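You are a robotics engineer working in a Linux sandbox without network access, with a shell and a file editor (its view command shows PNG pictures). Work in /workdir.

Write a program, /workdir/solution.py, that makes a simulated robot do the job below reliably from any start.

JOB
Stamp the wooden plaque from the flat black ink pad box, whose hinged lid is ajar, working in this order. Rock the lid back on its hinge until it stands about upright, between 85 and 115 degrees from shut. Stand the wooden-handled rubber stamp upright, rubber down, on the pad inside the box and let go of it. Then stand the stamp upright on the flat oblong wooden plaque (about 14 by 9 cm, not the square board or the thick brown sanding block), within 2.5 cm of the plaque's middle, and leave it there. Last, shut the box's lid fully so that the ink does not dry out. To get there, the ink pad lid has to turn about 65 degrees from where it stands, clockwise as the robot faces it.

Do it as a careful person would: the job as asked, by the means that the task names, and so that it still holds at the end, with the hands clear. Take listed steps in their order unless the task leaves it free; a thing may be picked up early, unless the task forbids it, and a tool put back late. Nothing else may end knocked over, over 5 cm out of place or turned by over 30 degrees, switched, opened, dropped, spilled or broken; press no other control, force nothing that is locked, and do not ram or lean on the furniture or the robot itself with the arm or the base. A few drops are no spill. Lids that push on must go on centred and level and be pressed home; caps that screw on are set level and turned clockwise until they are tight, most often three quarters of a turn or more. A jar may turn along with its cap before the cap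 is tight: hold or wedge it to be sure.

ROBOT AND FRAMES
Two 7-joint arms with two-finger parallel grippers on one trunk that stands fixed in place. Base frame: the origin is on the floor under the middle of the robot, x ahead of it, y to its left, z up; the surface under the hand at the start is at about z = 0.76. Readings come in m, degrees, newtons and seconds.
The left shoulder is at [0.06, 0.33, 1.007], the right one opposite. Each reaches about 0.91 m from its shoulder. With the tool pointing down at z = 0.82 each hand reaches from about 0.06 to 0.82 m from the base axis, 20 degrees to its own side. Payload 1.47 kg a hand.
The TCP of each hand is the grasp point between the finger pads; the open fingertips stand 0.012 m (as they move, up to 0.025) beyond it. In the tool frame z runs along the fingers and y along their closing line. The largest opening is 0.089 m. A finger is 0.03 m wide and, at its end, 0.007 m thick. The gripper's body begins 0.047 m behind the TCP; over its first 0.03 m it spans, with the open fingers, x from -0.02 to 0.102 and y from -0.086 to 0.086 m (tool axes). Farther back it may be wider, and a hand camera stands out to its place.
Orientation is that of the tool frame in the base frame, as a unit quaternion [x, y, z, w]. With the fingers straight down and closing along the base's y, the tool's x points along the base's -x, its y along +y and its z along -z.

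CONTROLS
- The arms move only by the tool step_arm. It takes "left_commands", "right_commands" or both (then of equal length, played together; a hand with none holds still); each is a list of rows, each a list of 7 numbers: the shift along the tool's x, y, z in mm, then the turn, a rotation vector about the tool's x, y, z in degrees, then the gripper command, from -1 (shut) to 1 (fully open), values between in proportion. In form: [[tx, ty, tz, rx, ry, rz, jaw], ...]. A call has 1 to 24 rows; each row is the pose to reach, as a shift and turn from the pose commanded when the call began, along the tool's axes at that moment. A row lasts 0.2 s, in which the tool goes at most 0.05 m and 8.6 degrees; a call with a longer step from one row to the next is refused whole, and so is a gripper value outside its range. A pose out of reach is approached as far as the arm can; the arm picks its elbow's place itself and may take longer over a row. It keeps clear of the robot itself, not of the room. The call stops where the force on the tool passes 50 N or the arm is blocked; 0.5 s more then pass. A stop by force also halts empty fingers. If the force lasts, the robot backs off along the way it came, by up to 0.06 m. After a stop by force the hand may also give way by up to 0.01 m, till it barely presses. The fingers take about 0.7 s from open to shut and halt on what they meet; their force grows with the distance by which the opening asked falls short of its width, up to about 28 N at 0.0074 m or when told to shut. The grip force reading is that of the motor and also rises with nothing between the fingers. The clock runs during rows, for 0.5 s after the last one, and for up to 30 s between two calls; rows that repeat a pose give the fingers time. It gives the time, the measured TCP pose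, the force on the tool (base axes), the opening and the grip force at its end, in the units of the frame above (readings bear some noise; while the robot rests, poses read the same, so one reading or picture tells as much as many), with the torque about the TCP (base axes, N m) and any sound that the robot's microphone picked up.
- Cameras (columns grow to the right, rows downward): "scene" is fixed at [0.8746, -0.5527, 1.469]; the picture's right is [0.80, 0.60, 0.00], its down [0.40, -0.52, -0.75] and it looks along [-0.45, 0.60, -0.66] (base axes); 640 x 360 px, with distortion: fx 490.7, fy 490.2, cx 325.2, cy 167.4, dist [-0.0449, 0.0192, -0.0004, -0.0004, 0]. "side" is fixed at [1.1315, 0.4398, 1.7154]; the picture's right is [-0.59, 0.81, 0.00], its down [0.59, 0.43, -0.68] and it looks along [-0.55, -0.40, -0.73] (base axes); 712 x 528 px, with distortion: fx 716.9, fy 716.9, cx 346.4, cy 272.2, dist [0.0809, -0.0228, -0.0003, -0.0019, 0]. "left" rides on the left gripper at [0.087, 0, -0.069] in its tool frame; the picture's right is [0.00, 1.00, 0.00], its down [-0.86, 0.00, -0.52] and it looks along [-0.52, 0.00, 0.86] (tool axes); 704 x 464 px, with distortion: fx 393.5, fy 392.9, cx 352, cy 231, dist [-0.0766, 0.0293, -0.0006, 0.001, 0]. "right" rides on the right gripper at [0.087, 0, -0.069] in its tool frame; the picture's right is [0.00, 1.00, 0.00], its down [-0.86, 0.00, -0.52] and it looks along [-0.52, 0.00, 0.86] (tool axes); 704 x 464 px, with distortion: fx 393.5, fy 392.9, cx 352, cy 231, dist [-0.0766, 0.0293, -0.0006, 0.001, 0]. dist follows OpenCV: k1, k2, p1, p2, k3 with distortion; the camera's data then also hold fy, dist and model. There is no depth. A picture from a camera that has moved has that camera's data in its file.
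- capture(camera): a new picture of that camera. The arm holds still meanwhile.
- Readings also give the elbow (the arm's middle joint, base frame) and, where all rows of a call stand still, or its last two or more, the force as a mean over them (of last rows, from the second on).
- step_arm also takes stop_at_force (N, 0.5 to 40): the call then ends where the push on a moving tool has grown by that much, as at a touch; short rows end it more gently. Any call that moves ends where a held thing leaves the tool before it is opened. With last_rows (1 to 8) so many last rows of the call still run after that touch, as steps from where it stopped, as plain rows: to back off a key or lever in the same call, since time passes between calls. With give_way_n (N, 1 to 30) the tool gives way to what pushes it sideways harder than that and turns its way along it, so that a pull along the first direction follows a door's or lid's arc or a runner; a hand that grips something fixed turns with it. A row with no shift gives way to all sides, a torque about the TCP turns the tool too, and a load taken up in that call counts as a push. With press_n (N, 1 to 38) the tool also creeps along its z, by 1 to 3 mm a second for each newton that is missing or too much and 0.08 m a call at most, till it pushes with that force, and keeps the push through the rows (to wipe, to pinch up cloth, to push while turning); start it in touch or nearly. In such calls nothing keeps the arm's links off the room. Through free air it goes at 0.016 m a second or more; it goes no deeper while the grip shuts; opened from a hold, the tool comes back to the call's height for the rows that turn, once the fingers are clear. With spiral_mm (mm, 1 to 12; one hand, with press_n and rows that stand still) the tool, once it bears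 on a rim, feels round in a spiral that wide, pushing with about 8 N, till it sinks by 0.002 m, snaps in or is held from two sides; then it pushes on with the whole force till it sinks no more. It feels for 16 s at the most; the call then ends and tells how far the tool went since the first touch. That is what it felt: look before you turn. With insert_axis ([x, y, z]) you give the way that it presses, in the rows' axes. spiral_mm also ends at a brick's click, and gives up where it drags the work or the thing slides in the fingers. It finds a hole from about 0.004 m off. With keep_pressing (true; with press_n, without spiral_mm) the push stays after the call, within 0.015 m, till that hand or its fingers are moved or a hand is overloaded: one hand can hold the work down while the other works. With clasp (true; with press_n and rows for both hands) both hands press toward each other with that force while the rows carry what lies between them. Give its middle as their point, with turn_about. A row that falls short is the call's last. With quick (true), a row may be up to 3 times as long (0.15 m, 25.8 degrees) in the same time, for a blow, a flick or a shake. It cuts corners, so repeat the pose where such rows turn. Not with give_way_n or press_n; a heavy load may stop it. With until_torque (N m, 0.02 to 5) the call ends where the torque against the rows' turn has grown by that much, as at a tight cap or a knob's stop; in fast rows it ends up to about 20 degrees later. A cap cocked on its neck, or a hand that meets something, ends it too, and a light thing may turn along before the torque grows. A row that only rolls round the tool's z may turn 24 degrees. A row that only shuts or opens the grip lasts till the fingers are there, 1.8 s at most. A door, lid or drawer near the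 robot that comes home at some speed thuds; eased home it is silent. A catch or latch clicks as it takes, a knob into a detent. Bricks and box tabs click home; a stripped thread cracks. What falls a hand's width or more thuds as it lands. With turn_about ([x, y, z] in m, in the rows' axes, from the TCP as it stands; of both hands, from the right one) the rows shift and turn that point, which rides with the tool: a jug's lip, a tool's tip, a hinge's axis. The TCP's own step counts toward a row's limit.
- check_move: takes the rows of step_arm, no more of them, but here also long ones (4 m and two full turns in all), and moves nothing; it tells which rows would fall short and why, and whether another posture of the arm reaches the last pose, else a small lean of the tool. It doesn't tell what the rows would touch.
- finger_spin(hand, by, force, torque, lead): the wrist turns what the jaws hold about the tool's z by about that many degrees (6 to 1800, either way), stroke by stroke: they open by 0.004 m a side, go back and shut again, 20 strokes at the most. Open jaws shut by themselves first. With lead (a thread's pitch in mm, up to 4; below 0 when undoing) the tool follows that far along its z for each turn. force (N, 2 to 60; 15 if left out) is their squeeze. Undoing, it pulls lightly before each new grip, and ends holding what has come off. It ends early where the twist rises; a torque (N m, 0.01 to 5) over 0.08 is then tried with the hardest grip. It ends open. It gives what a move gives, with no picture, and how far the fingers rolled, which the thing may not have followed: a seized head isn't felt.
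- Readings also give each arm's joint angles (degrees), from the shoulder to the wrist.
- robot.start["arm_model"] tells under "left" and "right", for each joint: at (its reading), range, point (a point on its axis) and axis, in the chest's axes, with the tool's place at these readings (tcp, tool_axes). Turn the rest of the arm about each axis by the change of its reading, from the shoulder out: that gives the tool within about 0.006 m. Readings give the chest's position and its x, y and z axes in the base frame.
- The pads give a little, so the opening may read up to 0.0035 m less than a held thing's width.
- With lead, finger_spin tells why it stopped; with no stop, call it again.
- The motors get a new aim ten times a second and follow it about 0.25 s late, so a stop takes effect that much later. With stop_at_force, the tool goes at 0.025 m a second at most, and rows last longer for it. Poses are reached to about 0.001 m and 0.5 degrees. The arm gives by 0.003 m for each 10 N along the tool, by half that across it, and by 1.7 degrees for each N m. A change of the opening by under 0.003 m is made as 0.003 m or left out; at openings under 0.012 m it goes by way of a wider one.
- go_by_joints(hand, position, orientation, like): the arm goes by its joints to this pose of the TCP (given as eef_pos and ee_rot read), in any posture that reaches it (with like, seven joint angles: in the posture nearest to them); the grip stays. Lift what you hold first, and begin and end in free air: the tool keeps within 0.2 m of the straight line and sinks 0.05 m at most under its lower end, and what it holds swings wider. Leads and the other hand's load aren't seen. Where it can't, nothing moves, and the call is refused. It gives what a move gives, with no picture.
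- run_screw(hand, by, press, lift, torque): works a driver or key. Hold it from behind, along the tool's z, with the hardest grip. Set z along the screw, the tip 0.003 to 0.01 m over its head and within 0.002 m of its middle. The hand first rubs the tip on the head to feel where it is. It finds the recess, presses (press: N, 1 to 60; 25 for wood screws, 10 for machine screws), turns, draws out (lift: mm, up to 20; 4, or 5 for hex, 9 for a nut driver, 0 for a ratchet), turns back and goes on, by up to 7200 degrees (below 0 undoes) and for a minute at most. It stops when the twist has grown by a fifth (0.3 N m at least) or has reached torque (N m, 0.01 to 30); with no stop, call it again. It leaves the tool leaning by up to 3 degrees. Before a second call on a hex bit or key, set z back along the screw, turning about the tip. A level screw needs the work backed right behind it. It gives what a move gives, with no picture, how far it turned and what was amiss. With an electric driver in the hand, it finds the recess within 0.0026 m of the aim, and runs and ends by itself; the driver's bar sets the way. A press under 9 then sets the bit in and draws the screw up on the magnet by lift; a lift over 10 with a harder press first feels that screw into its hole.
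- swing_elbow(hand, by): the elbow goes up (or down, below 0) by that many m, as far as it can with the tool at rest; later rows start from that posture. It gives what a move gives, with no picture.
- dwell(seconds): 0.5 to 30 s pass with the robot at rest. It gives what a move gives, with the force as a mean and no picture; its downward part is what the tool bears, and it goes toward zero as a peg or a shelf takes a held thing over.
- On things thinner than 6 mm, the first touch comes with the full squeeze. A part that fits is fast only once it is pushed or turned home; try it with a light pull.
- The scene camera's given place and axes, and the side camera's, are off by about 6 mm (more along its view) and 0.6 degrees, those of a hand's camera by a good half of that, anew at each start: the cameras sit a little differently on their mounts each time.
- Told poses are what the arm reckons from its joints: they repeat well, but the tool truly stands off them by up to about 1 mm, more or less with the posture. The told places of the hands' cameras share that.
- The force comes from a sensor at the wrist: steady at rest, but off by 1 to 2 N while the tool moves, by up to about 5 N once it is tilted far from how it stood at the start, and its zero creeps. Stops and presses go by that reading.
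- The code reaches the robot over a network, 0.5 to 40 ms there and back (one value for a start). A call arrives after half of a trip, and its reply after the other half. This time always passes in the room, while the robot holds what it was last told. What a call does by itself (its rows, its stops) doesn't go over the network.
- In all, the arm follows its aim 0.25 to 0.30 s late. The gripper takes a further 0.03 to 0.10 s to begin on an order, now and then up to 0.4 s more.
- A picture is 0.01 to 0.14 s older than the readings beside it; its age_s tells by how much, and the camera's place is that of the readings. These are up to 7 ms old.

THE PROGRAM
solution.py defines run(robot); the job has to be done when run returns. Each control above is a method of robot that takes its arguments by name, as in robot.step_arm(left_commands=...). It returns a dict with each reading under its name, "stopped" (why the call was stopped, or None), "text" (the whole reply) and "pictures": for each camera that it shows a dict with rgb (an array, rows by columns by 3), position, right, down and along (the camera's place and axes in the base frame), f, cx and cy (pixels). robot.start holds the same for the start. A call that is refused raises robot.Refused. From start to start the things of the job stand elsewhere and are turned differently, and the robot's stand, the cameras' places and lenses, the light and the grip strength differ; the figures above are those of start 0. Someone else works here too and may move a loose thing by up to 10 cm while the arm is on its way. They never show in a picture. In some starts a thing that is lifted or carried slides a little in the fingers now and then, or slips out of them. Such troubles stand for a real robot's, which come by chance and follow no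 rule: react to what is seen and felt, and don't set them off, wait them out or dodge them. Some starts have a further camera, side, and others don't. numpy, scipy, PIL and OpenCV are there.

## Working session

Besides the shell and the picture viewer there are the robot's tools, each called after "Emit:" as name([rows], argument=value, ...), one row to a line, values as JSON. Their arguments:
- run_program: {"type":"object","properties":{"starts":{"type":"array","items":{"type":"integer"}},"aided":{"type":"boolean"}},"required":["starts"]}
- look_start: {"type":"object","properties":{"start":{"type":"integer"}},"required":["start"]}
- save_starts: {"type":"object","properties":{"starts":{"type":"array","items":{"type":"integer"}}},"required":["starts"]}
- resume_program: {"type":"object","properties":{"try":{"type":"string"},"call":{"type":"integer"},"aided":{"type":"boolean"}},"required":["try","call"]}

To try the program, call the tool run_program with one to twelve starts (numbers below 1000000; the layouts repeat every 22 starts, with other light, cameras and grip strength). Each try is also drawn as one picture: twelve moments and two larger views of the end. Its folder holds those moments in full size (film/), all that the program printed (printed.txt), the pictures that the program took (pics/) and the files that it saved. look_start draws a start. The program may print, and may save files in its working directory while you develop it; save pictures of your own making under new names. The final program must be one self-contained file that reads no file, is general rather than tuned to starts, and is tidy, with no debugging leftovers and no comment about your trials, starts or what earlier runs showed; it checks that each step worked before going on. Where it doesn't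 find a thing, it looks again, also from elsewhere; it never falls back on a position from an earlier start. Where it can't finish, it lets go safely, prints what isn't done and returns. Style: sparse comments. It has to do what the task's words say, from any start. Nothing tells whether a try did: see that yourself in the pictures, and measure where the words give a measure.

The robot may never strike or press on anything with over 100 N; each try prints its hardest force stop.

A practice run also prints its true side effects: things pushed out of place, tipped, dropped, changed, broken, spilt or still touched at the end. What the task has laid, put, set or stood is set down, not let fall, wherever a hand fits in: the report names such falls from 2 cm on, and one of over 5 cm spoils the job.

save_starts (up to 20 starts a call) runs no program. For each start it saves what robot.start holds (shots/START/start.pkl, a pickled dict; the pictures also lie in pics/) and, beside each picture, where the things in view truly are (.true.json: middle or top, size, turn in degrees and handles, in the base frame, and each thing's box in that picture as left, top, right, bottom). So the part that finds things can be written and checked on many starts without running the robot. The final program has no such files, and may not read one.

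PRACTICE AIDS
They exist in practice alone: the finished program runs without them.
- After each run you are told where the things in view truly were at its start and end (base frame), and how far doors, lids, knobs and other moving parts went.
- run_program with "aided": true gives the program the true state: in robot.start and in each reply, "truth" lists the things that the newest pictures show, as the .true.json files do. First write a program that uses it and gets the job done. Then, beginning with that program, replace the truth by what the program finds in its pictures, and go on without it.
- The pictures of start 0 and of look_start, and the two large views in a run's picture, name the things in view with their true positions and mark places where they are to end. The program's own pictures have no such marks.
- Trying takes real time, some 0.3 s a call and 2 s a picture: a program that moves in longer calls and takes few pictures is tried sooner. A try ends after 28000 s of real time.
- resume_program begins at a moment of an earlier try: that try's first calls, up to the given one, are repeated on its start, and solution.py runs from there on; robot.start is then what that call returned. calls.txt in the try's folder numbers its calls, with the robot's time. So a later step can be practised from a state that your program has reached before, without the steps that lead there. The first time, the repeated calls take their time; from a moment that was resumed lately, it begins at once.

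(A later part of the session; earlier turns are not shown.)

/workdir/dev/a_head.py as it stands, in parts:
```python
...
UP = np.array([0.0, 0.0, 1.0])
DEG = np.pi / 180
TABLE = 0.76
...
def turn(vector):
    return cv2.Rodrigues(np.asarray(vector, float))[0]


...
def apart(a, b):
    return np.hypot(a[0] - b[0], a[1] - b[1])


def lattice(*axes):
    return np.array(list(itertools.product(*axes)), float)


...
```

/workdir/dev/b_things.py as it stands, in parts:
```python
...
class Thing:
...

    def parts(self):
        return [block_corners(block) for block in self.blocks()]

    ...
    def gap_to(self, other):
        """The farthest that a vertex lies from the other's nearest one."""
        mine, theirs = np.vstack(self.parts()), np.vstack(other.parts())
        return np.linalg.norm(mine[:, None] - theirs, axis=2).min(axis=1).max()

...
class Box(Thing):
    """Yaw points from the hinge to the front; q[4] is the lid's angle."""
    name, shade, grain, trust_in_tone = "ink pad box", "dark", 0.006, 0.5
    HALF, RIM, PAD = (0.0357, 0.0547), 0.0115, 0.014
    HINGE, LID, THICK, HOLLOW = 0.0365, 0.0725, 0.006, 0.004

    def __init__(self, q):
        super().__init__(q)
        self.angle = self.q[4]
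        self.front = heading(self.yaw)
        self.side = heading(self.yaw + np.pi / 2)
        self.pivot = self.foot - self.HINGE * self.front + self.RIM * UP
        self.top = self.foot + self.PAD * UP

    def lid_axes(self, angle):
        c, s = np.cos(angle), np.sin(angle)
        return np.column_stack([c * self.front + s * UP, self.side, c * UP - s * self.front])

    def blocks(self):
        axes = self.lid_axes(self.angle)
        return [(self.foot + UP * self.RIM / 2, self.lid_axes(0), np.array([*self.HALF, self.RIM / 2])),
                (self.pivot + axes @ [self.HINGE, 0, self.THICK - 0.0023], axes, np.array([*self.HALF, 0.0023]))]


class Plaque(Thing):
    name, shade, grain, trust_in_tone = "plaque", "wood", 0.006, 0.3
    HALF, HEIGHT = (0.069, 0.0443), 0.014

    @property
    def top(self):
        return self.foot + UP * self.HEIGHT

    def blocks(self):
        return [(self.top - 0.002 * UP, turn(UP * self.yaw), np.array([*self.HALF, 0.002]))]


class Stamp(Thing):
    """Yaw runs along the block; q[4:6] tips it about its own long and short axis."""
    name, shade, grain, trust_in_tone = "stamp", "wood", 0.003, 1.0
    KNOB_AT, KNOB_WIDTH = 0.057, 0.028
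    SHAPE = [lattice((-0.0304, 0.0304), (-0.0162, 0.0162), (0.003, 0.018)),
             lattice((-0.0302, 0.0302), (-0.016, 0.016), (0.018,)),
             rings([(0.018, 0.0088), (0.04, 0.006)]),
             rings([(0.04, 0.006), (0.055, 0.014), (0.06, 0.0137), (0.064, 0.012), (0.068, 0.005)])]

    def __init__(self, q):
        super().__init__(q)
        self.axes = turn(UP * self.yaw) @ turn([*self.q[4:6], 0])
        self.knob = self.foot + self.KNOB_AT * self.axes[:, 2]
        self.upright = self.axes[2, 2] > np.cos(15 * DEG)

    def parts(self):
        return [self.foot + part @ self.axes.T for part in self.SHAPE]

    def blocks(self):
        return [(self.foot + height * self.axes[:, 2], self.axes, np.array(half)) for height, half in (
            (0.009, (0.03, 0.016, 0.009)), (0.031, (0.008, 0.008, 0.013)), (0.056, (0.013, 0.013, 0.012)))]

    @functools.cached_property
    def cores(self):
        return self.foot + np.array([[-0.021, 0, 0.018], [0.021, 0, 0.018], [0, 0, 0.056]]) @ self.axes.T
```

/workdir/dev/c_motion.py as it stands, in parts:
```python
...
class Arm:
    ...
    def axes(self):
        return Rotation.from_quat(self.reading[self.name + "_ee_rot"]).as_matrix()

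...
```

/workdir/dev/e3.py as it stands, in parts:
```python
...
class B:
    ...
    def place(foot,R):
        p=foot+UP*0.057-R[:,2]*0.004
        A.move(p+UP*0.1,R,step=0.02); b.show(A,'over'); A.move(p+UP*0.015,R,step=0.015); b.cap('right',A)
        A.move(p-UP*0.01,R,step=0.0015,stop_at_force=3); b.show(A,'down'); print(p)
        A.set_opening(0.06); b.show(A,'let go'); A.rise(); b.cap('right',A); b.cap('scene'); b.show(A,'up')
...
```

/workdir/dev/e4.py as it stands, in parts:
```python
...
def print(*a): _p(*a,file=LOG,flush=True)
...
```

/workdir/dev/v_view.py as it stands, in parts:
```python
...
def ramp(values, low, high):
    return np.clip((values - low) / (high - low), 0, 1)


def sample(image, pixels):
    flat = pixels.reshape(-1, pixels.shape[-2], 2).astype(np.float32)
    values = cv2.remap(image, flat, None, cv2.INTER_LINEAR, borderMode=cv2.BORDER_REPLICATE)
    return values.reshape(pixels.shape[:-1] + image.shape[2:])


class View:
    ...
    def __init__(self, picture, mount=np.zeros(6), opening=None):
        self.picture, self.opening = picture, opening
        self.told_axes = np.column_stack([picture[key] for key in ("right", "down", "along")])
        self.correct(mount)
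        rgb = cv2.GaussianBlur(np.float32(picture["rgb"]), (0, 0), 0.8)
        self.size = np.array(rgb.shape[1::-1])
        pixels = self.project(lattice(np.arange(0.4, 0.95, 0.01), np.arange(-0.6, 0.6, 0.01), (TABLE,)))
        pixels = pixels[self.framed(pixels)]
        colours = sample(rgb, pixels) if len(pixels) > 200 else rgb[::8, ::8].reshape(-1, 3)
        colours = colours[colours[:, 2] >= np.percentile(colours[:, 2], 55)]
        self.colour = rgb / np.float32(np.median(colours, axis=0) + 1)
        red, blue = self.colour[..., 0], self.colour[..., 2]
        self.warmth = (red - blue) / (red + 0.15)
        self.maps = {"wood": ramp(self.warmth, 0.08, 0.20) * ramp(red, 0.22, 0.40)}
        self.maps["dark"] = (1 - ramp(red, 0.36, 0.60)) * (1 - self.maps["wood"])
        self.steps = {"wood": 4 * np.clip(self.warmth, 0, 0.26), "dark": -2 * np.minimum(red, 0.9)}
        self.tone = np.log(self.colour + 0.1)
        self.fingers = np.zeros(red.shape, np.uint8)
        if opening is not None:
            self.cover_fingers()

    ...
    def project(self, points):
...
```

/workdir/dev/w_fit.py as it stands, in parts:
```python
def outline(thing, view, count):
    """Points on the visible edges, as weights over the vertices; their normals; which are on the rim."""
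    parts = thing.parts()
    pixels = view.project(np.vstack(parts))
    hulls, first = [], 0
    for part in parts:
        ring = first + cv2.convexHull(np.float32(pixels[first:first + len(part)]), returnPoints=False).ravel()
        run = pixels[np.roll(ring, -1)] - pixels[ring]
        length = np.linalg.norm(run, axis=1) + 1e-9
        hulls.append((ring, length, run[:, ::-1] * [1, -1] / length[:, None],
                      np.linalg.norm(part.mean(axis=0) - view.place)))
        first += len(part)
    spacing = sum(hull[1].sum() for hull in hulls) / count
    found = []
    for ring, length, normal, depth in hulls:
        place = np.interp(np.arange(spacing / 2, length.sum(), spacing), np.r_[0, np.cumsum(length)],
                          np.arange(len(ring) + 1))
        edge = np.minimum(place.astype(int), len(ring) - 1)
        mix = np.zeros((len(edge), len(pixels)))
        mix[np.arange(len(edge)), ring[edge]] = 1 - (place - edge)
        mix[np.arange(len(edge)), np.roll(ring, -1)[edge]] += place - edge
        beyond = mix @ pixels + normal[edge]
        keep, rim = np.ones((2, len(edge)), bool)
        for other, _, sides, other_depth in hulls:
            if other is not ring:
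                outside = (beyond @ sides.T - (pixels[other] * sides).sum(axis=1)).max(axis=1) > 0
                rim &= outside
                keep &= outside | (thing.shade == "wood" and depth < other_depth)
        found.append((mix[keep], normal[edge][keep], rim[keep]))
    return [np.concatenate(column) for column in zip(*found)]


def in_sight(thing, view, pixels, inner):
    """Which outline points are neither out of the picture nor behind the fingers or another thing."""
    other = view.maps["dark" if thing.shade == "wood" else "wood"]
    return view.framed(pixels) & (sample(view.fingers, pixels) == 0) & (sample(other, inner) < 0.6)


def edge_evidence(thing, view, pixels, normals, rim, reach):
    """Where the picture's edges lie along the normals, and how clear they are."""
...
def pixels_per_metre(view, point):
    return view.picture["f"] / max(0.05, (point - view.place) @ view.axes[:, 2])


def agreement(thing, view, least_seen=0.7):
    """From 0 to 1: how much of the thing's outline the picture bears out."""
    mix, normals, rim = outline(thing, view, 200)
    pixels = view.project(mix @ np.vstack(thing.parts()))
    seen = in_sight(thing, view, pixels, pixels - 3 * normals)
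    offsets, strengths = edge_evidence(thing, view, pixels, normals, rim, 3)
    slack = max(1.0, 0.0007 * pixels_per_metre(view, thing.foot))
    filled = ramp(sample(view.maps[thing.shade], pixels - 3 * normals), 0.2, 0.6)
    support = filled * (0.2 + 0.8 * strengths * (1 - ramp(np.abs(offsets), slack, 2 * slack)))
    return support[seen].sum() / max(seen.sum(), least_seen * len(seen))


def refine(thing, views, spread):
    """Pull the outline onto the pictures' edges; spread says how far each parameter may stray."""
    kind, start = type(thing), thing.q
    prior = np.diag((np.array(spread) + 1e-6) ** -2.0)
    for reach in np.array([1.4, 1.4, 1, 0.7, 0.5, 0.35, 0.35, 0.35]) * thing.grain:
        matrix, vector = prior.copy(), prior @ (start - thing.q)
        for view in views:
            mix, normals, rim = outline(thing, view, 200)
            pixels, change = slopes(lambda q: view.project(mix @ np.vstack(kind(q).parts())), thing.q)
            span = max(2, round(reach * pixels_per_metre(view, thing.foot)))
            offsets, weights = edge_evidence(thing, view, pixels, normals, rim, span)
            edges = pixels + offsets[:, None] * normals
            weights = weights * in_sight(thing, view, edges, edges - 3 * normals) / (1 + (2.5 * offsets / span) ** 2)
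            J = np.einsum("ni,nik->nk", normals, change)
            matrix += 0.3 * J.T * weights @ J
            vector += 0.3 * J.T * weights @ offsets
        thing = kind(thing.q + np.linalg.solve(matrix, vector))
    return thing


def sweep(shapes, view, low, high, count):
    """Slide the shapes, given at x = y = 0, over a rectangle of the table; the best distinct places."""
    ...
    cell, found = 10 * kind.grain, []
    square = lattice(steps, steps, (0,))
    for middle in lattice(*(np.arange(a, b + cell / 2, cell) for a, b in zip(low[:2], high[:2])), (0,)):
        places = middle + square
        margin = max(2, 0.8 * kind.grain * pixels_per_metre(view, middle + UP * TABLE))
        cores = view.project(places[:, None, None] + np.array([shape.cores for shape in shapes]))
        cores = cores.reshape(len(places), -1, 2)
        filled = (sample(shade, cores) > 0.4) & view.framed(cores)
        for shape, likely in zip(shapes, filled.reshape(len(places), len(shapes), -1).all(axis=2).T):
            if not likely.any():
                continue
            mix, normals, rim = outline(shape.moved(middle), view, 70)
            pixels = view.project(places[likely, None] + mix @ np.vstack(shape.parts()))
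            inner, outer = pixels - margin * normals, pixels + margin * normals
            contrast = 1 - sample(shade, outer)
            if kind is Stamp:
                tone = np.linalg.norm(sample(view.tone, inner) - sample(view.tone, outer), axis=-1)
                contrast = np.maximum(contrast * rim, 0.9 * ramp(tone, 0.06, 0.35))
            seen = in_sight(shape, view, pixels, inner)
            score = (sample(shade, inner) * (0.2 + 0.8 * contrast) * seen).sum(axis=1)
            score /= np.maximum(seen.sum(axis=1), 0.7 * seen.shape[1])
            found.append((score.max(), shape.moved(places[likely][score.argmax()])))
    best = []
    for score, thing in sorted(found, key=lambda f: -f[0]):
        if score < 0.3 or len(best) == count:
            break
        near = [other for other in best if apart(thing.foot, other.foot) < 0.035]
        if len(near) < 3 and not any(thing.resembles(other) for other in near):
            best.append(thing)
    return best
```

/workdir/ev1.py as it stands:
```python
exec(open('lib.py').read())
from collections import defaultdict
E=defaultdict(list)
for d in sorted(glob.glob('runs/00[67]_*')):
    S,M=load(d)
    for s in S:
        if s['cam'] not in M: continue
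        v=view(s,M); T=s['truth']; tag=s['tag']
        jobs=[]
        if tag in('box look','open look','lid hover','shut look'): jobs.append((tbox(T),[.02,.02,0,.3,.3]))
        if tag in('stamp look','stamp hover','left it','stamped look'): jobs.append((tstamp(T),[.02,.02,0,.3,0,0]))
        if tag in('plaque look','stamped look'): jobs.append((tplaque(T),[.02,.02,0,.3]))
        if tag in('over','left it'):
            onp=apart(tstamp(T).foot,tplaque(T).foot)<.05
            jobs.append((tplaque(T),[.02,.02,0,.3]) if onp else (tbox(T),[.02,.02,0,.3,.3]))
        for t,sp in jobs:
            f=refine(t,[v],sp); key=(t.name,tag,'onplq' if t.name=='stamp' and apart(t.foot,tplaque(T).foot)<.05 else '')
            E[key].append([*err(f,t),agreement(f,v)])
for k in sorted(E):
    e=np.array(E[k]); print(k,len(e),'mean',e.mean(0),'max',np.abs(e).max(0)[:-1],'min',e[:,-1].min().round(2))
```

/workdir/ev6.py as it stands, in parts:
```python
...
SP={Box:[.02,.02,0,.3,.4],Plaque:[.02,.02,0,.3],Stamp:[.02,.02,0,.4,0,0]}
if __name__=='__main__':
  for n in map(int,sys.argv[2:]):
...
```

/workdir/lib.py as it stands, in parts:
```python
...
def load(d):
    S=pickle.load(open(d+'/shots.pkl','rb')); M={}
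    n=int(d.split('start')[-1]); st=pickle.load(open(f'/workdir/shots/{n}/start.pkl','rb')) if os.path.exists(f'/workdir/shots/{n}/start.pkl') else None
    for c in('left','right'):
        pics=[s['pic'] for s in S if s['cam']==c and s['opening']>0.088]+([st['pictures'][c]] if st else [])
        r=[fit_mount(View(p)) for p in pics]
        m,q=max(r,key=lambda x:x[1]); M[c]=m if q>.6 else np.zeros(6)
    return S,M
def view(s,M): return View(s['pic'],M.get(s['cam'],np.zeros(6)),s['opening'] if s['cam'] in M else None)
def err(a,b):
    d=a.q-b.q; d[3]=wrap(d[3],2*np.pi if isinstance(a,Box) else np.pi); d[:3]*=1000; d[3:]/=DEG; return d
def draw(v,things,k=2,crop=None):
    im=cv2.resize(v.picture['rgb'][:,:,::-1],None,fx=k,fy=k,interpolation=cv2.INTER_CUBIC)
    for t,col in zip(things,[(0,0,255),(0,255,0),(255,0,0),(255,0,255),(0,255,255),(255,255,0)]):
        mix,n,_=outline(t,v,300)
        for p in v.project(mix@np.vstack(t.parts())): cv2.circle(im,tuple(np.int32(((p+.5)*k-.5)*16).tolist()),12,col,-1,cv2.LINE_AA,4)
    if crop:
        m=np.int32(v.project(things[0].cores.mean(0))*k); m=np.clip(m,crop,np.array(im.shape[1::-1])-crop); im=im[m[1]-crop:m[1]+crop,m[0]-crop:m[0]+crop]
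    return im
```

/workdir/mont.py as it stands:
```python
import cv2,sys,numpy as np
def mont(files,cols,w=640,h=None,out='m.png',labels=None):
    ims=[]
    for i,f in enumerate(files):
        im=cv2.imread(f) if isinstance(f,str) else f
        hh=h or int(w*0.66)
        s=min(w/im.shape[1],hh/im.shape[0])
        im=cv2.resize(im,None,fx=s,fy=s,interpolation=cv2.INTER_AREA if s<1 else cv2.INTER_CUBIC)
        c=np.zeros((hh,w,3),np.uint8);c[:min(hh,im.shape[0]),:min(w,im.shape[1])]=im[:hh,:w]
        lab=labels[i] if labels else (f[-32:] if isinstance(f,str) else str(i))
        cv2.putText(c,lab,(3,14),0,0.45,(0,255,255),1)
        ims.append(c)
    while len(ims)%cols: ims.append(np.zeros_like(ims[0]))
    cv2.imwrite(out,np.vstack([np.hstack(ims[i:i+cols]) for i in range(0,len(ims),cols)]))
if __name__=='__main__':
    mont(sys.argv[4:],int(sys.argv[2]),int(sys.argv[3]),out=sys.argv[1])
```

View /workdir/m.png

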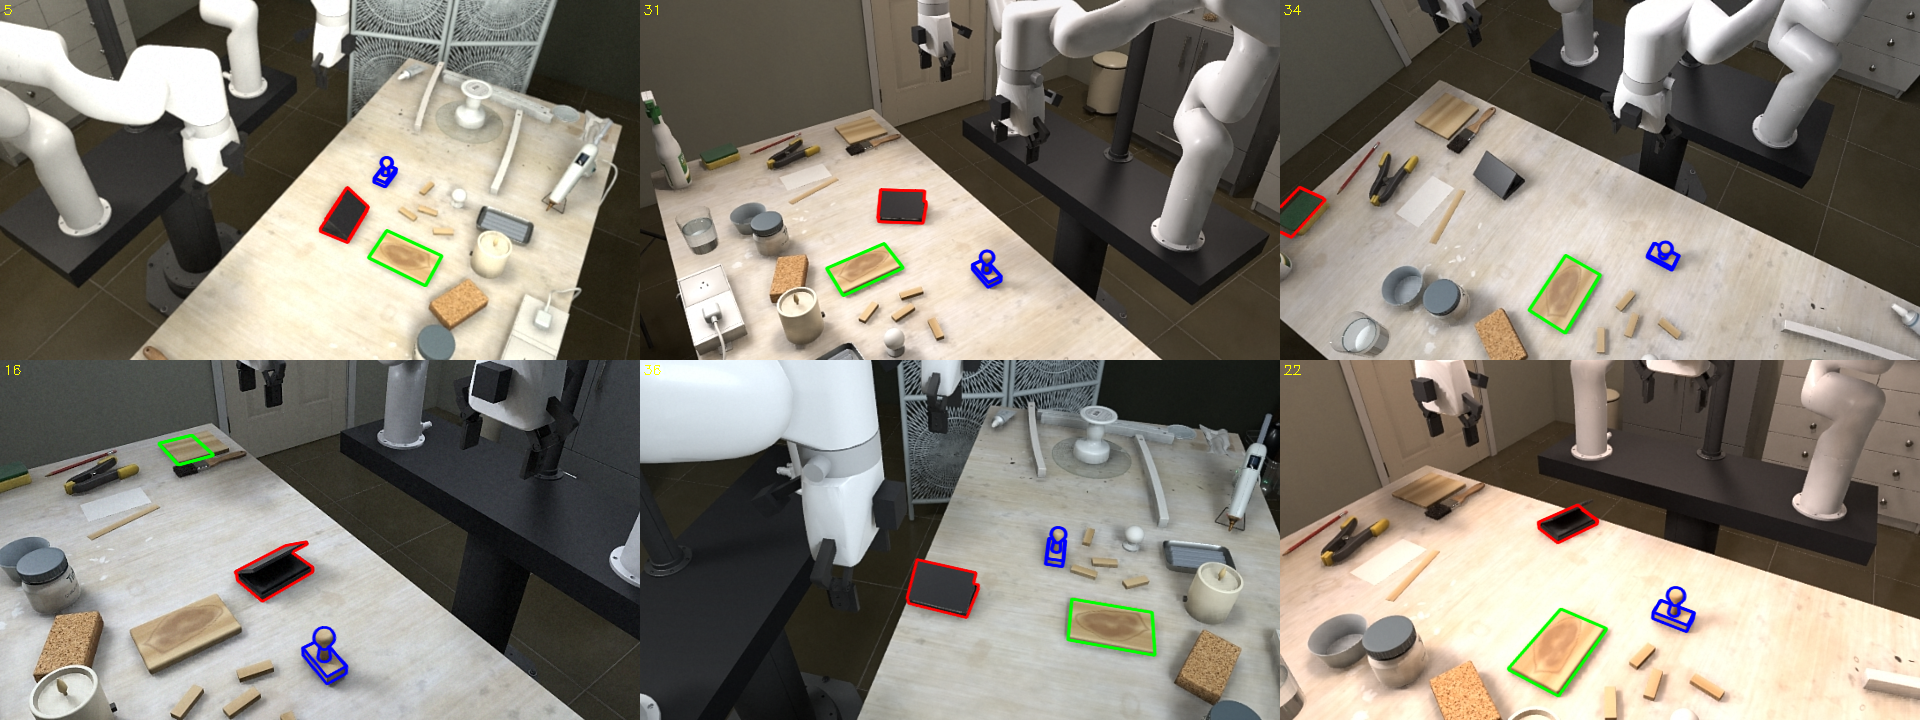

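```bash
cd /workdir; python - <<'E'
s=open('dev/b_things.py').read()
s=s.replace("        return [(self.top - 0.002 * UP, turn(UP * self.yaw), np.array([*self.HALF, 0.002]))]",
"        return [(self.top - 0.006 * UP, turn(UP * self.yaw), np.array([*self.HALF, 0.006]))]")
s=s.replace('''    HINGE, LID, THICK, HOLLOW = 0.0365, 0.0725, 0.006, 0.004
''','''    HINGE, LID, THICK, HOLLOW = 0.0365, 0.0725, 0.006, 0.004
    SPREAD = (0.02, 0.02, 0, 0.3, 0.4)
''')
s=s.replace('''    def lid_axes(self, angle):''','''    @classmethod
    def shapes(cls):
        return [cls([0, 0, TABLE, *q]) for q in lattice(range(0, 360, 15), (0, 35, 65, 100, 135)) * DEG]

    def lid_axes(self, angle):''')
s=s.replace('''    HALF, HEIGHT = (0.069, 0.0443), 0.014

''','''    HALF, HEIGHT = (0.069, 0.0443), 0.014
    SPREAD = (0.02, 0.02, 0, 0.3)

    @classmethod
    def shapes(cls):
        return [cls([0, 0, TABLE, yaw * DEG]) for yaw in range(0, 180, 10)]

''')
s=s.replace('''    KNOB_AT, KNOB_WIDTH = 0.057, 0.028
''','''    KNOB_AT, KNOB_WIDTH = 0.057, 0.028
    SPREAD = (0.02, 0.02, 0, 0.4, 0, 0)
''')
s=s.replace('''    def parts(self):
        return [self.foot + part @ self.axes.T''','''    @classmethod
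    def shapes(cls):
        standing = [(z, yaw, 0, 0) for z in (0, Box.PAD) for yaw in range(0, 180, 20)]
        lying = [(z, yaw, *tip) for z, tip in ((0.016, (92, 0)), (0.03, (0, 90)), (0.035, (0, 114)))
                 for yaw in range(0, 360, 20)]
        return [cls([0, 0, TABLE + z, *np.radians(angles)]) for z, *angles in standing + lying]

    def parts(self):
        return [self.foot + part @ self.axes.T''')
open('dev/b_things.py','w').write(s)
s=open('dev/v_view.py').read()
s=s.replace("(1 - ramp(red, 0.36, 0.60))","(1 - ramp(red, 0.48, 0.72))")
open('dev/v_view.py','w').write(s)
E
cat > ev8.py <<'E'
exec(open('lib.py').read())
from collections import defaultdict
E=defaultdict(list); F=defaultdict(list)
for d in sorted(glob.glob('runs/00[67]_*'))[int(sys.argv[1])::2]:
    S,M=load(d)
    for s in S:
        if s['cam'] not in M or 'look' not in s['tag'] and s['tag']!='left it': continue
        v=view(s,M); T=s['truth']; tag=s['tag']; mid=v.place+v.axes[:,2]*(TABLE-v.place[2])/v.axes[2,2]
        for kind,tf in((Box,tbox),(Plaque,tplaque),(Stamp,tstamp)):
            try: t=tf(T)
            except KeyError: continue
            t0=time.time(); c=[refine(x,[v],kind.SPREAD) for x in sweep(kind.shapes(),v,mid-.15,mid+.15,8)]; sc=[agreement(x,v) for x in c]
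            good=max([a for x,a in zip(c,sc) if x.gap_to(t)<.009]+[0]); bad=max([(a,x.gap_to(t),x.q[4:]) for x,a in zip(c,sc) if x.gap_to(t)>=.009]+[(0,0,0)],key=lambda r:r[0])
            ref=agreement(refine(t,[v],kind.SPREAD),v)
            if bad[0]>.6 or ref>.6 and good<ref-.05: print(d[9:],tag,kind.name,'ref %.2f good %.2f bad %.2f gap %.3f'%(ref,good,*bad[:2]),bad[2])
            E[kind.name].append(time.time()-t0)
            if kind is Stamp and ref>.6:
                f=refine(t,[v],(.02,.02,.01,.4,.2,.2)); F[tag].append(np.r_[err(f,t)[[2,4,5]],(f.knob-t.knob)*1e3,agreement(f,v)-ref])
for k in E: print(k,np.mean(E[k]),np.max(E[k]))
for k in F: print(k,np.mean(F[k],0),np.abs(F[k]).max(0))
E
export OMP_NUM_THREADS=1; (python ev8.py 0 > a.txt & python ev8.py 1 > b.txt; wait); cat a.txt b.txt
```

```text
start4 open look ink pad box ref 0.80 good 0.78 bad 0.68 gap 0.056 [-0.08]
start4 stamp look ink pad box ref 0.00 good 0.00 bad 0.67 gap 0.514 [1.82]
start4 left it ink pad box ref 0.72 good 0.00 bad 0.47 gap 0.038 [0.64]
start4 plaque look stamp ref 0.81 good 0.00 bad 0.49 gap 0.194 [ 0. -0.]
start4 left it stamp ref 0.81 good 0.81 bad 0.65 gap 0.014 [0. 0.]
start4 stamped look ink pad box ref 0.41 good 0.00 bad 0.72 gap 0.012 [0.01]
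start4 stamped look stamp ref 0.81 good 0.81 bad 0.65 gap 0.153 [-0.    1.99]
start13 box look ink pad box ref 0.94 good 0.94 bad 0.62 gap 0.030 [0.88]
start13 stamp look stamp ref 0.94 good 0.93 bad 0.60 gap 0.014 [0. 0.]
start13 left it ink pad box ref 0.74 good 0.75 bad 0.63 gap 0.030 [0.3]
start13 left it stamp ref 0.79 good 0.00 bad 0.79 gap 0.170 [0.   1.99]
start13 stamped look stamp ref 0.76 good 0.77 bad 0.62 gap 0.024 [0.   1.99]
start13 shut look ink pad box ref 0.94 good 0.94 bad 0.73 gap 0.203 [2.28]
start2 box look ink pad box ref 0.99 good 0.99 bad 0.75 gap 0.010 [0.1]
start2 box look stamp ref 0.88 good 0.00 bad 0.31 gap 0.507 [-0.    1.99]
start2 open look ink pad box ref 0.99 good 0.99 bad 0.72 gap 0.032 [0.83]
start2 open look stamp ref 0.87 good 0.00 bad 0.50 gap 0.277 [-0.    1.99]
start2 stamp look ink pad box ref 0.00 good 0.00 bad 0.65 gap 0.470 [1.56]
start2 left it ink pad box ref 0.88 good 0.00 bad 0.63 gap 0.026 [0.02]
start2 left it stamp ref 0.73 good 0.56 bad 0.84 gap 0.187 [-0.    1.99]
start2 plaque look stamp ref 0.81 good 0.00 bad 0.52 gap 0.036 [1.61 0.  ]
start2 left it stamp ref 0.76 good 0.75 bad 0.89 gap 0.170 [0.   1.99]
start2 stamped look stamp ref 0.83 good 0.83 bad 0.67 gap 0.017 [-0. -0.]
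start5 box look plaque ref 0.76 good 0.00 bad 0.50 gap 0.074 []
start5 box look stamp ref 0.80 good 0.00 bad 0.57 gap 0.022 [-0. -0.]
start5 open look ink pad box ref 0.80 good 0.80 bad 0.87 gap 0.070 [1.39]
start5 open look stamp ref 0.85 good 0.00 bad 0.61 gap 0.020 [-0. -0.]
start5 stamp look ink pad box ref 0.66 good 0.00 bad 0.45 gap 0.052 [-0.1]
start5 stamp look stamp ref 0.93 good 0.93 bad 0.61 gap 0.015 [-0. -0.]
start5 left it ink pad box ref 0.75 good 0.00 bad 0.65 gap 0.019 [-0.45]
start5 plaque look stamp ref 0.55 good 0.00 bad 0.63 gap 0.313 [ 0. -0.]
start5 left it stamp ref 0.78 good 0.00 bad 0.68 gap 0.157 [0.   1.57]
start5 stamped look ink pad box ref 0.72 good 0.00 bad 0.76 gap 0.018 [0.03]
start5 shut look ink pad box ref 1.00 good 1.00 bad 0.61 gap 0.296 [-0.11]
start8 box look ink pad box ref 0.89 good 0.89 bad 0.62 gap 0.195 [1.1]
start8 open look ink pad box ref 0.83 good 0.83 bad 0.82 gap 0.067 [1.33]
start8 open look plaque ref 0.77 good 0.00 bad 0.00 gap 0.000 0
start8 stamp look ink pad box ref 0.75 good 0.75 bad 0.69 gap 0.026 [-0.55]
start8 left it ink pad box ref 0.80 good 0.80 bad 0.78 gap 0.010 [-0.18]
start8 left it stamp ref 0.78 good 0.78 bad 0.77 gap 0.168 [0.   1.99]
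start8 stamped look stamp ref 0.82 good 0.82 bad 0.69 gap 0.016 [-0.  0.]
start8 shut look plaque ref 0.92 good 0.00 bad 0.36 gap 0.059 []
start8 shut look stamp ref 0.77 good 0.00 bad 0.56 gap 0.058 [0.   1.57]
ink pad box 1.0326941930330718 2.032628059387207
plaque 0.12914078052227312 0.270587682723999
stamp 0.8416806673392271 1.8284924030303955
stamp look [-0.99 -0.37 -0.57 -0.09  0.81 -1.    0.01] [2.32 1.53 0.8  0.58 1.21 2.34 0.03]
left it [ 0.72 -0.28  0.09 -0.51 -0.27  0.71  0.07] [6.88 1.67 0.94 2.4  1.93 6.86 0.25]
plaque look [ 0.08  0.16 -0.16 -0.26  0.6   0.06  0.04] [0.16 1.64 0.24 0.42 0.81 0.14 0.07]
stamped look [-2.42 -0.16  0.39  2.09  0.38 -2.43  0.01] [2.68 1.5  0.94 2.87 0.86 2.7  0.02]
box look [ 1.78 -0.46 -0.36  0.75 -2.13  1.77  0.  ] [4.89 0.82 0.52 2.83 8.82 4.89 0.02]
open look [ 0.94 -0.43 -0.23 -0.07 -0.12  0.94  0.01] [2.19 0.77 0.57 0.35 2.82 2.19 0.02]
shut look [ 0.92 -0.6   0.17  4.27  0.46  0.92 -0.  ] [0.92 0.6  0.17 4.27 0.46 0.92 0.  ]
start11 box look ink pad box ref 0.85 good 0.85 bad 0.69 gap 0.171 [0.62]
start11 open look ink pad box ref 0.82 good 0.82 bad 0.87 gap 0.071 [1.38]
start11 open look stamp ref 0.62 good 0.00 bad 0.00 gap 0.000 0
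start11 left it ink pad box ref 0.67 good 0.00 bad 0.59 gap 0.014 [-0.31]
start11 stamped look stamp ref 0.76 good 0.00 bad 0.70 gap 0.156 [0.   1.99]
start11 shut look ink pad box ref 0.87 good 0.87 bad 0.64 gap 0.234 [2.24]
start15 box look ink pad box ref 0.89 good 0.89 bad 0.65 gap 0.187 [-0.]
start15 open look ink pad box ref 0.69 good 0.72 bad 0.77 gap 0.014 [0.11]
start15 stamp look stamp ref 0.93 good 0.93 bad 0.67 gap 0.014 [-0.  0.]
start15 left it ink pad box ref 0.74 good 0.00 bad 0.64 gap 0.162 [1.75]
start15 left it stamp ref 0.75 good 0.50 bad 0.71 gap 0.133 [-0.    1.99]
start15 stamped look stamp ref 0.80 good 0.81 bad 0.66 gap 0.164 [0.   1.99]
start15 shut look ink pad box ref 0.81 good 0.84 bad 0.70 gap 0.020 [0.26]
start3 box look ink pad box ref 0.99 good 0.99 bad 0.62 gap 0.172 [2.12]
start3 open look ink pad box ref 0.88 good 0.89 bad 0.81 gap 0.066 [1.33]
start3 stamp look ink pad box ref 0.00 good 0.00 bad 0.67 gap 0.549 [-0.21]
start3 left it ink pad box ref 0.83 good 0.69 bad 0.63 gap 0.062 [1.22]
start3 left it stamp ref 0.84 good 0.84 bad 0.76 gap 0.167 [0.   1.99]
start3 stamped look stamp ref 0.86 good 0.86 bad 0.68 gap 0.162 [0.   1.57]
start3 shut look ink pad box ref 0.87 good 0.87 bad 0.68 gap 0.025 [0.36]
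start6 open look ink pad box ref 0.82 good 0.83 bad 0.78 gap 0.071 [1.4]
start6 left it ink pad box ref 0.66 good 0.00 bad 0.71 gap 0.016 [-0.21]
start6 left it stamp ref 0.81 good 0.81 bad 0.65 gap 0.164 [0.   1.99]
ink pad box 1.1839435175061226 2.3532989025115967
plaque 0.11897196620702744 0.2768843173980713
stamp 0.7943451479077339 1.767380952835083
open look [ 0.85  7.73  0.64 -5.59 -0.32  0.33  0.22] [0.85 7.73 0.64 5.59 0.32 0.33 0.22]
stamp look [-0.37 -0.13 -0.83 -0.41  0.83 -0.38  0.03] [0.81 0.56 0.97 0.93 1.7  0.82 0.03]
left it [ 1.22  0.05 -0.13 -0.4  -0.25  1.21  0.07] [5.71 1.17 1.33 1.51 1.66 5.71 0.21]
stamped look [-2.06 -0.34  0.14  2.18  0.1  -2.07  0.02] [3.25 0.8  0.69 3.25 0.36 3.25 0.03]
```

```bash
cd /workdir; cat > dev/b_things.py <<'E'
# ---------------------------------------------------------------- things

CORNERS = lattice((-1, 1), (-1, 1), (-1, 1))


def rings(profile, count=20):
    angles = np.arange(count) * 2 * np.pi / count
    return np.array([(r * np.cos(a), r * np.sin(a), z) for z, r in profile for a in angles])


class Thing:
    """A shape of convex parts; q holds x, y, z of its foot, its yaw, and what else can vary."""
    GROUPS = (0, 0, 0)

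    def __init__(self, q):
        self.q = np.array(q, float)
        self.foot, self.yaw = self.q[:3], self.q[3]
        self.axes = turn(UP * self.yaw)

    def parts(self):
        return [middle + (CORNERS * half) @ axes.T for middle, axes, half in self.blocks()]

    @functools.cached_property
    def middle(self):
        return self.cores.mean(axis=0)

    def moved(self, shift):
        return type(self)([*(self.foot + shift), *self.q[3:]])

    def gap_to(self, other):
        """The farthest that a vertex lies from the other's nearest one."""
        mine, theirs = np.vstack(self.parts()), np.vstack(other.parts())
        return np.linalg.norm(mine[:, None] - theirs, axis=2).min(axis=1).max()

    def offset(self, point):
        """How far a point lies from the foot, along the thing's own axes."""
        return np.abs((point - self.foot) @ self.axes)


class Box(Thing):
    """Yaw points from the hinge to the front; q[4] is the lid's angle."""
    name, shade, grain, trust_in_tone = "ink pad box", "dark", 0.006, 0.3
    HALF, RIM, PAD = (0.0357, 0.0547), 0.0115, 0.014
    HINGE, LID, THICK, HOLLOW = 0.0365, 0.0725, 0.006, 0.004
    SPREAD = (0.02, 0.02, 0, 0.3, 0.4)

    def __init__(self, q):
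        super().__init__(q)
        self.angle = self.q[4]
        self.front, self.side, _ = self.axes.T
        self.pivot = self.foot - self.HINGE * self.front + self.RIM * UP
        self.top = self.foot + self.PAD * UP

    @classmethod
    def shapes(cls):
        return [cls([0, 0, TABLE, *q]) for q in lattice(range(0, 360, 15), (0, 35, 65, 100, 135)) * DEG]

    def lid_axes(self, angle):
        c, s = np.cos(angle), np.sin(angle)
        return np.column_stack([c * self.front + s * UP, self.side, c * UP - s * self.front])

    def blocks(self):
        axes = self.lid_axes(self.angle)
        return [(self.foot + UP * self.RIM / 2, self.axes, np.array([*self.HALF, self.RIM / 2])),
                (self.pivot + axes @ [self.HINGE, 0, self.THICK - 0.0023], axes, np.array([*self.HALF, 0.0023]))]

    def parts(self):
        base, lid = super().parts()
        return [base, lid, np.vstack([base[[1, 3]] + 0.002 * self.front, base[[1, 3]], lid[:4]])]

    @functools.cached_property
    def cores(self):
        return np.array([middle + s * self.side for middle, _, _ in self.blocks() for s in (-0.04, 0.04)])


class Plaque(Thing):
    name, shade, grain, trust_in_tone = "plaque", "wood", 0.006, 0.3
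    HALF, HEIGHT = (0.069, 0.0443), 0.014
    SPREAD = (0.02, 0.02, 0, 0.3)

    def __init__(self, q):
        super().__init__(q)
        self.top = self.foot + UP * self.HEIGHT

    @classmethod
    def shapes(cls):
        return [cls([0, 0, TABLE, yaw * DEG]) for yaw in range(0, 180, 10)]

    def blocks(self):
        return [(self.top - 0.006 * UP, self.axes, np.array([*self.HALF, 0.006]))]

    @functools.cached_property
    def cores(self):
        return self.top + lattice((-0.045, 0.045), (-0.025, 0.025), (0,)) @ self.axes.T


class Stamp(Thing):
    """Yaw runs along the block; q[4:6] tips it about its own long and short axis."""
    name, shade, grain, trust_in_tone = "stamp", "wood", 0.003, 1.0
    KNOB_AT, KNOB_WIDTH = 0.057, 0.028
    SPREAD = (0.02, 0.02, 0.004, 0.4, 0.1, 0.1)
    GROUPS = (0, 0, 0, 1)
    SHAPE = [lattice((-0.0304, 0.0304), (-0.0162, 0.0162), (0.003, 0.018)),
             lattice((-0.0302, 0.0302), (-0.016, 0.016), (0.018,)),
             rings([(0.018, 0.0088), (0.04, 0.006)]),
             rings([(0.04, 0.006), (0.055, 0.014), (0.06, 0.0137), (0.064, 0.012), (0.068, 0.005)])]

    def __init__(self, q):
        super().__init__(q)
        self.axes = self.axes @ turn([*self.q[4:6], 0])
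        self.knob = self.foot + self.KNOB_AT * self.axes[:, 2]
        self.tilt = np.arccos(np.clip(self.axes[2, 2], -1, 1))

    @classmethod
    def shapes(cls):
        standing = [(z, yaw, 0, 0) for z in (0, Box.PAD) for yaw in range(0, 180, 20)]
        lying = [(z, yaw, *tip) for z, tip in ((0.016, (92, 0)), (0.03, (0, 90)), (0.035, (0, 114)))
                 for yaw in range(0, 360, 20)]
        return [cls([0, 0, TABLE + z, *np.radians(angles)]) for z, *angles in standing + lying]

    def parts(self):
        return [self.foot + part @ self.axes.T for part in self.SHAPE]

    def blocks(self):
        return [(self.foot + height * self.axes[:, 2], self.axes, np.array(half)) for height, half in (
            (0.009, (0.03, 0.016, 0.009)), (0.031, (0.008, 0.008, 0.013)), (0.056, (0.013, 0.013, 0.012)))]

    @functools.cached_property
    def cores(self):
        return self.foot + np.array([[-0.021, 0, 0.015], [0.021, 0, 0.015], [0, 0, 0.056]]) @ self.axes.T


E
python - <<'E'
s=open('/workdir/dev/w_fit.py').read()
s=s.replace('''    """Points on the visible edges, as weights over the vertices; their normals; which are on the rim."""''',
'''    """Points on the visible edges as weights over the vertices; their normals, rim flags and groups."""''')
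s=s.replace("    for ring, length, normal, depth in hulls:\n","    for (ring, length, normal, depth), group in zip(hulls, thing.GROUPS):\n")
s=s.replace("found.append((mix[keep], normal[edge][keep], rim[keep]))","found.append((mix[keep], normal[edge][keep], rim[keep], np.full(keep.sum(), group)))")
a=s.index("def agreement"); b=s.index("def refine")
s=s[:a]+'''def pooled(support, seen, groups, least_seen):
    """Mean support of the points in sight; each group of parts has to bear its share."""
    means = [(support * seen)[..., groups == g].sum(axis=-1)
             / np.maximum(seen[..., groups == g].sum(axis=-1), least_seen * np.sum(groups == g))
             for g in np.unique(groups)]
    return np.prod(means, axis=0) ** (1 / len(means))


def agreement(thing, view, least_seen=0.75):
    """From 0 to 1: how much of the thing's outline the picture bears out."""
    mix, normals, rim, groups = outline(thing, view, 200)
    pixels = view.project(mix @ np.vstack(thing.parts()))
    offsets, strengths = edge_evidence(thing, view, pixels, normals, rim, 3)
    slack = max(1.0, 0.0007 * pixels_per_metre(view, thing.foot))
    filled = ramp(sample(view.maps[thing.shade], pixels - 3 * normals), 0.2, 0.6)
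    support = filled * (0.1 + 0.9 * strengths * (1 - ramp(np.abs(offsets), slack, 2 * slack)))
    return pooled(support, in_sight(thing, view, pixels, pixels - 3 * normals), groups, least_seen)


'''+s[b:]
s=s.replace("def refine(thing, views, spread):\n    \"\"\"Pull the outline onto the pictures' edges; spread says how far each parameter may stray.\"\"\"","def refine(thing, views, spread=None):\n    \"\"\"Pull the outline onto the pictures' edges; spread says how far each parameter may stray.\"\"\"")
s=s.replace("(np.array(spread) + 1e-6)","(np.array(spread or thing.SPREAD) + 1e-6)")
s=s.replace("mix, normals, rim = outline(thing, view, 200)","mix, normals, rim, _ = outline(thing, view, 200)")
s=s.replace("-1).all(axis=2).T):","-1).mean(axis=2).T > 0.7):")
s=s.replace("mix, normals, rim = outline(shape.moved(middle), view, 70)","mix, normals, rim, groups = outline(shape.moved(middle), view, 80)")
s=s.replace('''            seen = in_sight(shape, view, pixels, inner)
            score = (sample(shade, inner) * (0.2 + 0.8 * contrast) * seen).sum(axis=1)
            score /= np.maximum(seen.sum(axis=1), 0.7 * seen.shape[1])
''','''            support = sample(shade, inner) * (0.1 + 0.9 * contrast)
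            score = pooled(support, in_sight(shape, view, pixels, inner), groups, 0.75)
''')
s=s.replace("if len(near) < 3 and not any(thing.resembles(other) for other in near):","if len(near) < 4 and all(thing.gap_to(other) > 3 * kind.grain for other in near):")
s=s.replace("near = [other for other in best if apart(thing.foot, other.foot) < 0.035]","near = [other for other in best if apart(thing.middle, other.middle) < 0.035]")
open('/workdir/dev/w_fit.py','w').write(s)
E
sed -i 's/mix,n,_=outline/mix,n,_,_=outline/' lib.py
sed -i 's/mid+.15,8)/mid+.15,12)/; s/sweep(kind.shapes(),v,mid-.15,mid+.15/sweep(kind.shapes(),v,mid-.2,mid+.2/; s/ref>.6 and good<ref-.05/ref>.6 and good<ref-.05 and apart(t.foot,mid)<.17/; s/^for k in F.*//' ev8.py
export OMP_NUM_THREADS=1; (python ev8.py 0 > a.txt & python ev8.py 1 > b.txt; wait); cat a.txt b.txt | sed 's/ink pad //; s/start//'; sed -i 's/\[.02,.02,0,.3,0,0\]/Stamp.SPREAD/' ev1.py; python ev1.py
```

```text
4 box look box ref 0.89 good 0.89 bad 0.61 gap 0.030 [0.85]
4 open look box ref 0.88 good 0.88 bad 0.71 gap 0.055 [-0.07]
4 stamp look box ref 0.00 good 0.00 bad 0.73 gap 0.508 [1.89]
4 plaque look box ref 0.65 good 0.77 bad 0.78 gap 0.073 [1.93]
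4 left it stamp ref 0.82 good 0.82 bad 0.72 gap 0.161 [-0.03  2.06]
4 stamped look stamp ref 0.76 good 0.76 bad 0.81 gap 0.155 [0.12 1.86]
4 shut look box ref 0.84 good 0.86 bad 0.67 gap 0.027 [0.34]
13 box look box ref 0.93 good 0.93 bad 0.61 gap 0.030 [0.88]
13 left it box ref 0.76 good 0.76 bad 0.73 gap 0.054 [1.12]
13 left it stamp ref 0.76 good 0.75 bad 0.73 gap 0.163 [0.02 2.02]
13 stamped look stamp ref 0.77 good 0.00 bad 0.74 gap 0.047 [0.09 2.08]
13 shut look box ref 0.93 good 0.93 bad 0.66 gap 0.202 [2.28]
2 box look box ref 0.99 good 0.99 bad 0.73 gap 0.029 [0.9]
2 open look box ref 0.99 good 0.99 bad 0.75 gap 0.032 [0.83]
2 stamp look box ref 0.00 good 0.00 bad 0.72 gap 0.476 [1.56]
2 left it stamp ref 0.83 good 0.83 bad 0.86 gap 0.186 [-0.12  1.97]
2 left it stamp ref 0.76 good 0.73 bad 0.69 gap 0.163 [-0.01  1.98]
2 stamped look stamp ref 0.77 good 0.76 bad 0.73 gap 0.046 [0.05 2.08]
5 open look box ref 0.84 good 0.84 bad 0.76 gap 0.066 [1.33]
5 open look stamp ref 0.83 good 0.83 bad 0.62 gap 0.025 [0.02 1.95]
5 stamp look box ref 0.59 good 0.68 bad 0.66 gap 0.039 [0.56]
5 left it box ref 0.78 good 0.78 bad 0.75 gap 0.054 [1.18]
5 plaque look stamp ref 0.40 good 0.00 bad 0.67 gap 0.330 [1.61 0.06]
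5 left it stamp ref 0.78 good 0.00 bad 0.75 gap 0.162 [0.02 2.06]
5 stamped look box ref 0.66 good 0.00 bad 0.81 gap 0.018 [0.03]
5 stamped look stamp ref 0.72 good 0.00 bad 0.77 gap 0.063 [0.07 2.08]
5 shut look box ref 1.00 good 1.00 bad 0.64 gap 0.223 [2.32]
8 box look box ref 0.86 good 0.86 bad 0.61 gap 0.185 [1.1]
8 open look box ref 0.88 good 0.88 bad 0.77 gap 0.068 [1.33]
8 stamp look box ref 0.78 good 0.78 bad 0.69 gap 0.103 [-0.14]
8 left it box ref 0.79 good 0.79 bad 0.73 gap 0.011 [-0.16]
8 left it stamp ref 0.80 good 0.80 bad 0.77 gap 0.158 [-0.04  1.98]
8 stamped look stamp ref 0.77 good 0.00 bad 0.79 gap 0.042 [0.08 2.09]
8 shut look box ref 0.89 good 0.89 bad 0.74 gap 0.011 [0.14]
8 shut look stamp ref 0.70 good 0.00 bad 0.85 gap 0.044 [0.14 1.61]
box 1.5411628515292437 3.2933783531188965
plaque 0.1111140923622327 0.23814606666564941
stamp 1.3124563877399151 2.4103379249572754
11 open look box ref 0.88 good 0.88 bad 0.79 gap 0.071 [1.38]
11 stamp look stamp ref 0.85 good 0.85 bad 0.81 gap 0.175 [0.2  2.13]
11 left it stamp ref 0.78 good 0.79 bad 0.81 gap 0.162 [-0.06  2.08]
11 stamped look stamp ref 0.77 good 0.77 bad 0.87 gap 0.159 [0.12 1.85]
11 shut look box ref 0.83 good 0.83 bad 0.72 gap 0.202 [0.04]
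15 box look box ref 0.81 good 0.81 bad 0.70 gap 0.159 [1.59]
15 open look box ref 0.65 good 0.00 bad 0.67 gap 0.249 [1.76]
15 stamp look box ref 0.52 good 0.62 bad 0.64 gap 0.048 [0.96]
15 left it box ref 0.64 good 0.67 bad 0.71 gap 0.166 [1.73]
15 left it stamp ref 0.65 good 0.65 bad 0.70 gap 0.153 [0.05 1.99]
15 stamped look stamp ref 0.85 good 0.85 bad 0.86 gap 0.165 [0.09 2.01]
15 shut look box ref 0.77 good 0.81 bad 0.67 gap 0.022 [0.28]
3 box look box ref 0.99 good 0.99 bad 0.71 gap 0.024 [1.02]
3 open look box ref 1.00 good 1.00 bad 0.80 gap 0.070 [1.39]
3 stamp look box ref 0.00 good 0.00 bad 0.70 gap 0.520 [1.69]
3 left it box ref 0.87 good 0.87 bad 0.71 gap 0.065 [3.06]
3 left it stamp ref 0.81 good 0.81 bad 0.69 gap 0.147 [-0.07  2.03]
3 stamped look stamp ref 0.87 good 0.87 bad 0.72 gap 0.039 [-0.05  2.08]
3 shut look box ref 0.84 good 0.77 bad 0.60 gap 0.027 [0.38]
6 box look box ref 0.89 good 0.89 bad 0.65 gap 0.206 [1.03]
6 box look plaque ref 0.00 good 0.00 bad 0.62 gap 0.646 []
6 open look box ref 0.88 good 0.88 bad 0.64 gap 0.068 [1.35]
6 left it box ref 0.68 good 0.00 bad 0.68 gap 0.010 [-0.31]
6 left it stamp ref 0.78 good 0.79 bad 0.67 gap 0.166 [-0.01  2.02]
6 stamped look stamp ref 0.78 good 0.78 bad 0.68 gap 0.064 [0.07 2.08]
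box 1.8861597627401352 4.604870796203613
plaque 0.10744350403547287 0.2411515712738037
stamp 1.2239531204104424 2.366865873336792
('ink pad box', 'box look', '') 9 mean [-0.45  0.52  0.   -0.11 -0.67  0.89] max [2.62 2.53 0.   0.46 0.97] min 0.81
('ink pad box', 'left it', '') 9 mean [-0.81  0.91 -0.   -0.02  0.25  0.72] max [2.77 3.85 0.   0.33 1.81] min 0.57
('ink pad box', 'lid hover', '') 17 mean [-0.55  0.67  0.   -0.03 -0.37  0.8 ] max [2.59 3.48 0.   0.44 1.32] min 0.53
('ink pad box', 'open look', '') 9 mean [-0.49  0.79  0.    0.02 -0.09  0.88] max [2.81 2.77 0.   0.54 0.58] min 0.65
('ink pad box', 'over', '') 11 mean [-0.27  0.37  0.   -0.1  -0.36  0.52] max [2.96 2.73 0.   0.37 2.48] min 0.0
('ink pad box', 'shut look', '') 8 mean [-0.34  0.4   0.    0.09  0.84  0.87] max [1.53 2.93 0.   0.42 1.91] min 0.77
('plaque', 'left it', '') 9 mean [-0.35  0.7  -0.    0.03  0.95] max [1.77 2.44 0.   0.31] min 0.87
('plaque', 'over', '') 9 mean [-0.31  0.47 -0.    0.06  0.86] max [1.88 1.88 0.   0.26] min 0.68
('plaque', 'plaque look', '') 9 mean [-0.46  0.69 -0.   -0.    0.97] max [2.12 2.41 0.   0.22] min 0.96
('plaque', 'stamped look', '') 9 mean [-1.14  0.64 -0.    0.13  0.94] max [2.27 1.7  0.   0.18] min 0.79
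('stamp', 'left it', '') 9 mean [-0.23  0.17  4.43  0.07 -0.24  0.21  0.88] max [1.84 2.27 6.5  0.52 1.59 0.93] min 0.8
('stamp', 'left it', 'onplq') 9 mean [-0.9  -0.5  -2.57  0.26 -0.01 -0.22  0.77] max [2.48 1.51 3.87 0.89 1.15 1.3 ] min 0.65
('stamp', 'stamp hover', '') 20 mean [-0.86  0.22  1.82  0.02  0.1   0.3   0.87] max [1.92 2.19 6.59 0.83 1.17 1.01] min 0.81
('stamp', 'stamp look', '') 9 mean [-0.49  0.14 -0.64 -0.01 -0.25 -0.68  0.89] max [1.43 1.66 2.08 0.23 1.32 0.95] min 0.84
('stamp', 'stamped look', 'onplq') 9 mean [ 1.41  0.15 -1.94  0.12 -0.25  0.3   0.78] max [2.92 1.49 2.75 1.12 1.44 0.9 ] min 0.72
```

```bash
cd /workdir; cat > ev9.py <<'E'
exec(open('lib.py').read())
def support_of(thing,view):
    mix, normals, rim, groups = outline(thing, view, 200)
    pixels = view.project(mix @ np.vstack(thing.parts()))
    G=dict(globals()); src=open('dev/w_fit.py').read(); a=src.index('def agreement'); b=src.index('def refine'); body=src[a:b]
    exec(body.replace('return pooled(','return (pixels,'),G); return G['agreement'](thing,view)[:3]
def dots(v,t,k=2,crop=None):
    im=cv2.resize(v.picture['rgb'][:,:,::-1],None,fx=k,fy=k,interpolation=cv2.INTER_CUBIC)
    P,sup,seen=support_of(t,v)
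    for p,s,e in zip(P,sup,seen): cv2.circle(im,tuple(np.int32((p+.5)*k-.5).tolist()),2,(0,int(255*s),int(255-255*s)) if e else (255,0,0),-1)
    if crop:
        m=np.int32(v.project(t.cores.mean(0))*k); m=np.clip(m,crop,np.array(im.shape[1::-1])-crop); im=im[m[1]-crop:m[1]+crop,m[0]-crop:m[0]+crop]
    return im
if __name__=='__main__':
  ims=[];lab=[]
  for n,tag,kind,tf in[(4,'stamped look',Stamp,tstamp),(2,'left it',Stamp,tstamp),(8,'shut look',Stamp,tstamp),(11,'stamp look',Stamp,tstamp),(8,'stamped look',Stamp,tstamp),(4,'stamp look',Box,tbox),(15,'box look',Box,tbox),(11,'shut look',Box,tbox)]:
    S,M=load(glob.glob(f'runs/00[67]_start{n}')[0]); s=[s for s in S if s['tag']==tag][0]; v=view(s,M); t=tf(s['truth']); mid=v.place+v.axes[:,2]*(TABLE-v.place[2])/v.axes[2,2]
    c=[refine(x,[v]) for x in sweep(kind.shapes(),v,mid-.2,mid+.2,12)]; x=max([x for x in c if x.gap_to(t)>.03],key=lambda x:agreement(x,v))
    ims.append(dots(v,x,3 if kind is Stamp else 1,230)); lab.append('%d %s %.2f'%(n,tag,agreement(x,v)))
  mont(ims,4,460,460,'m.png',lab); print('ok')
E
python ev9.py
```

```text
ok
```

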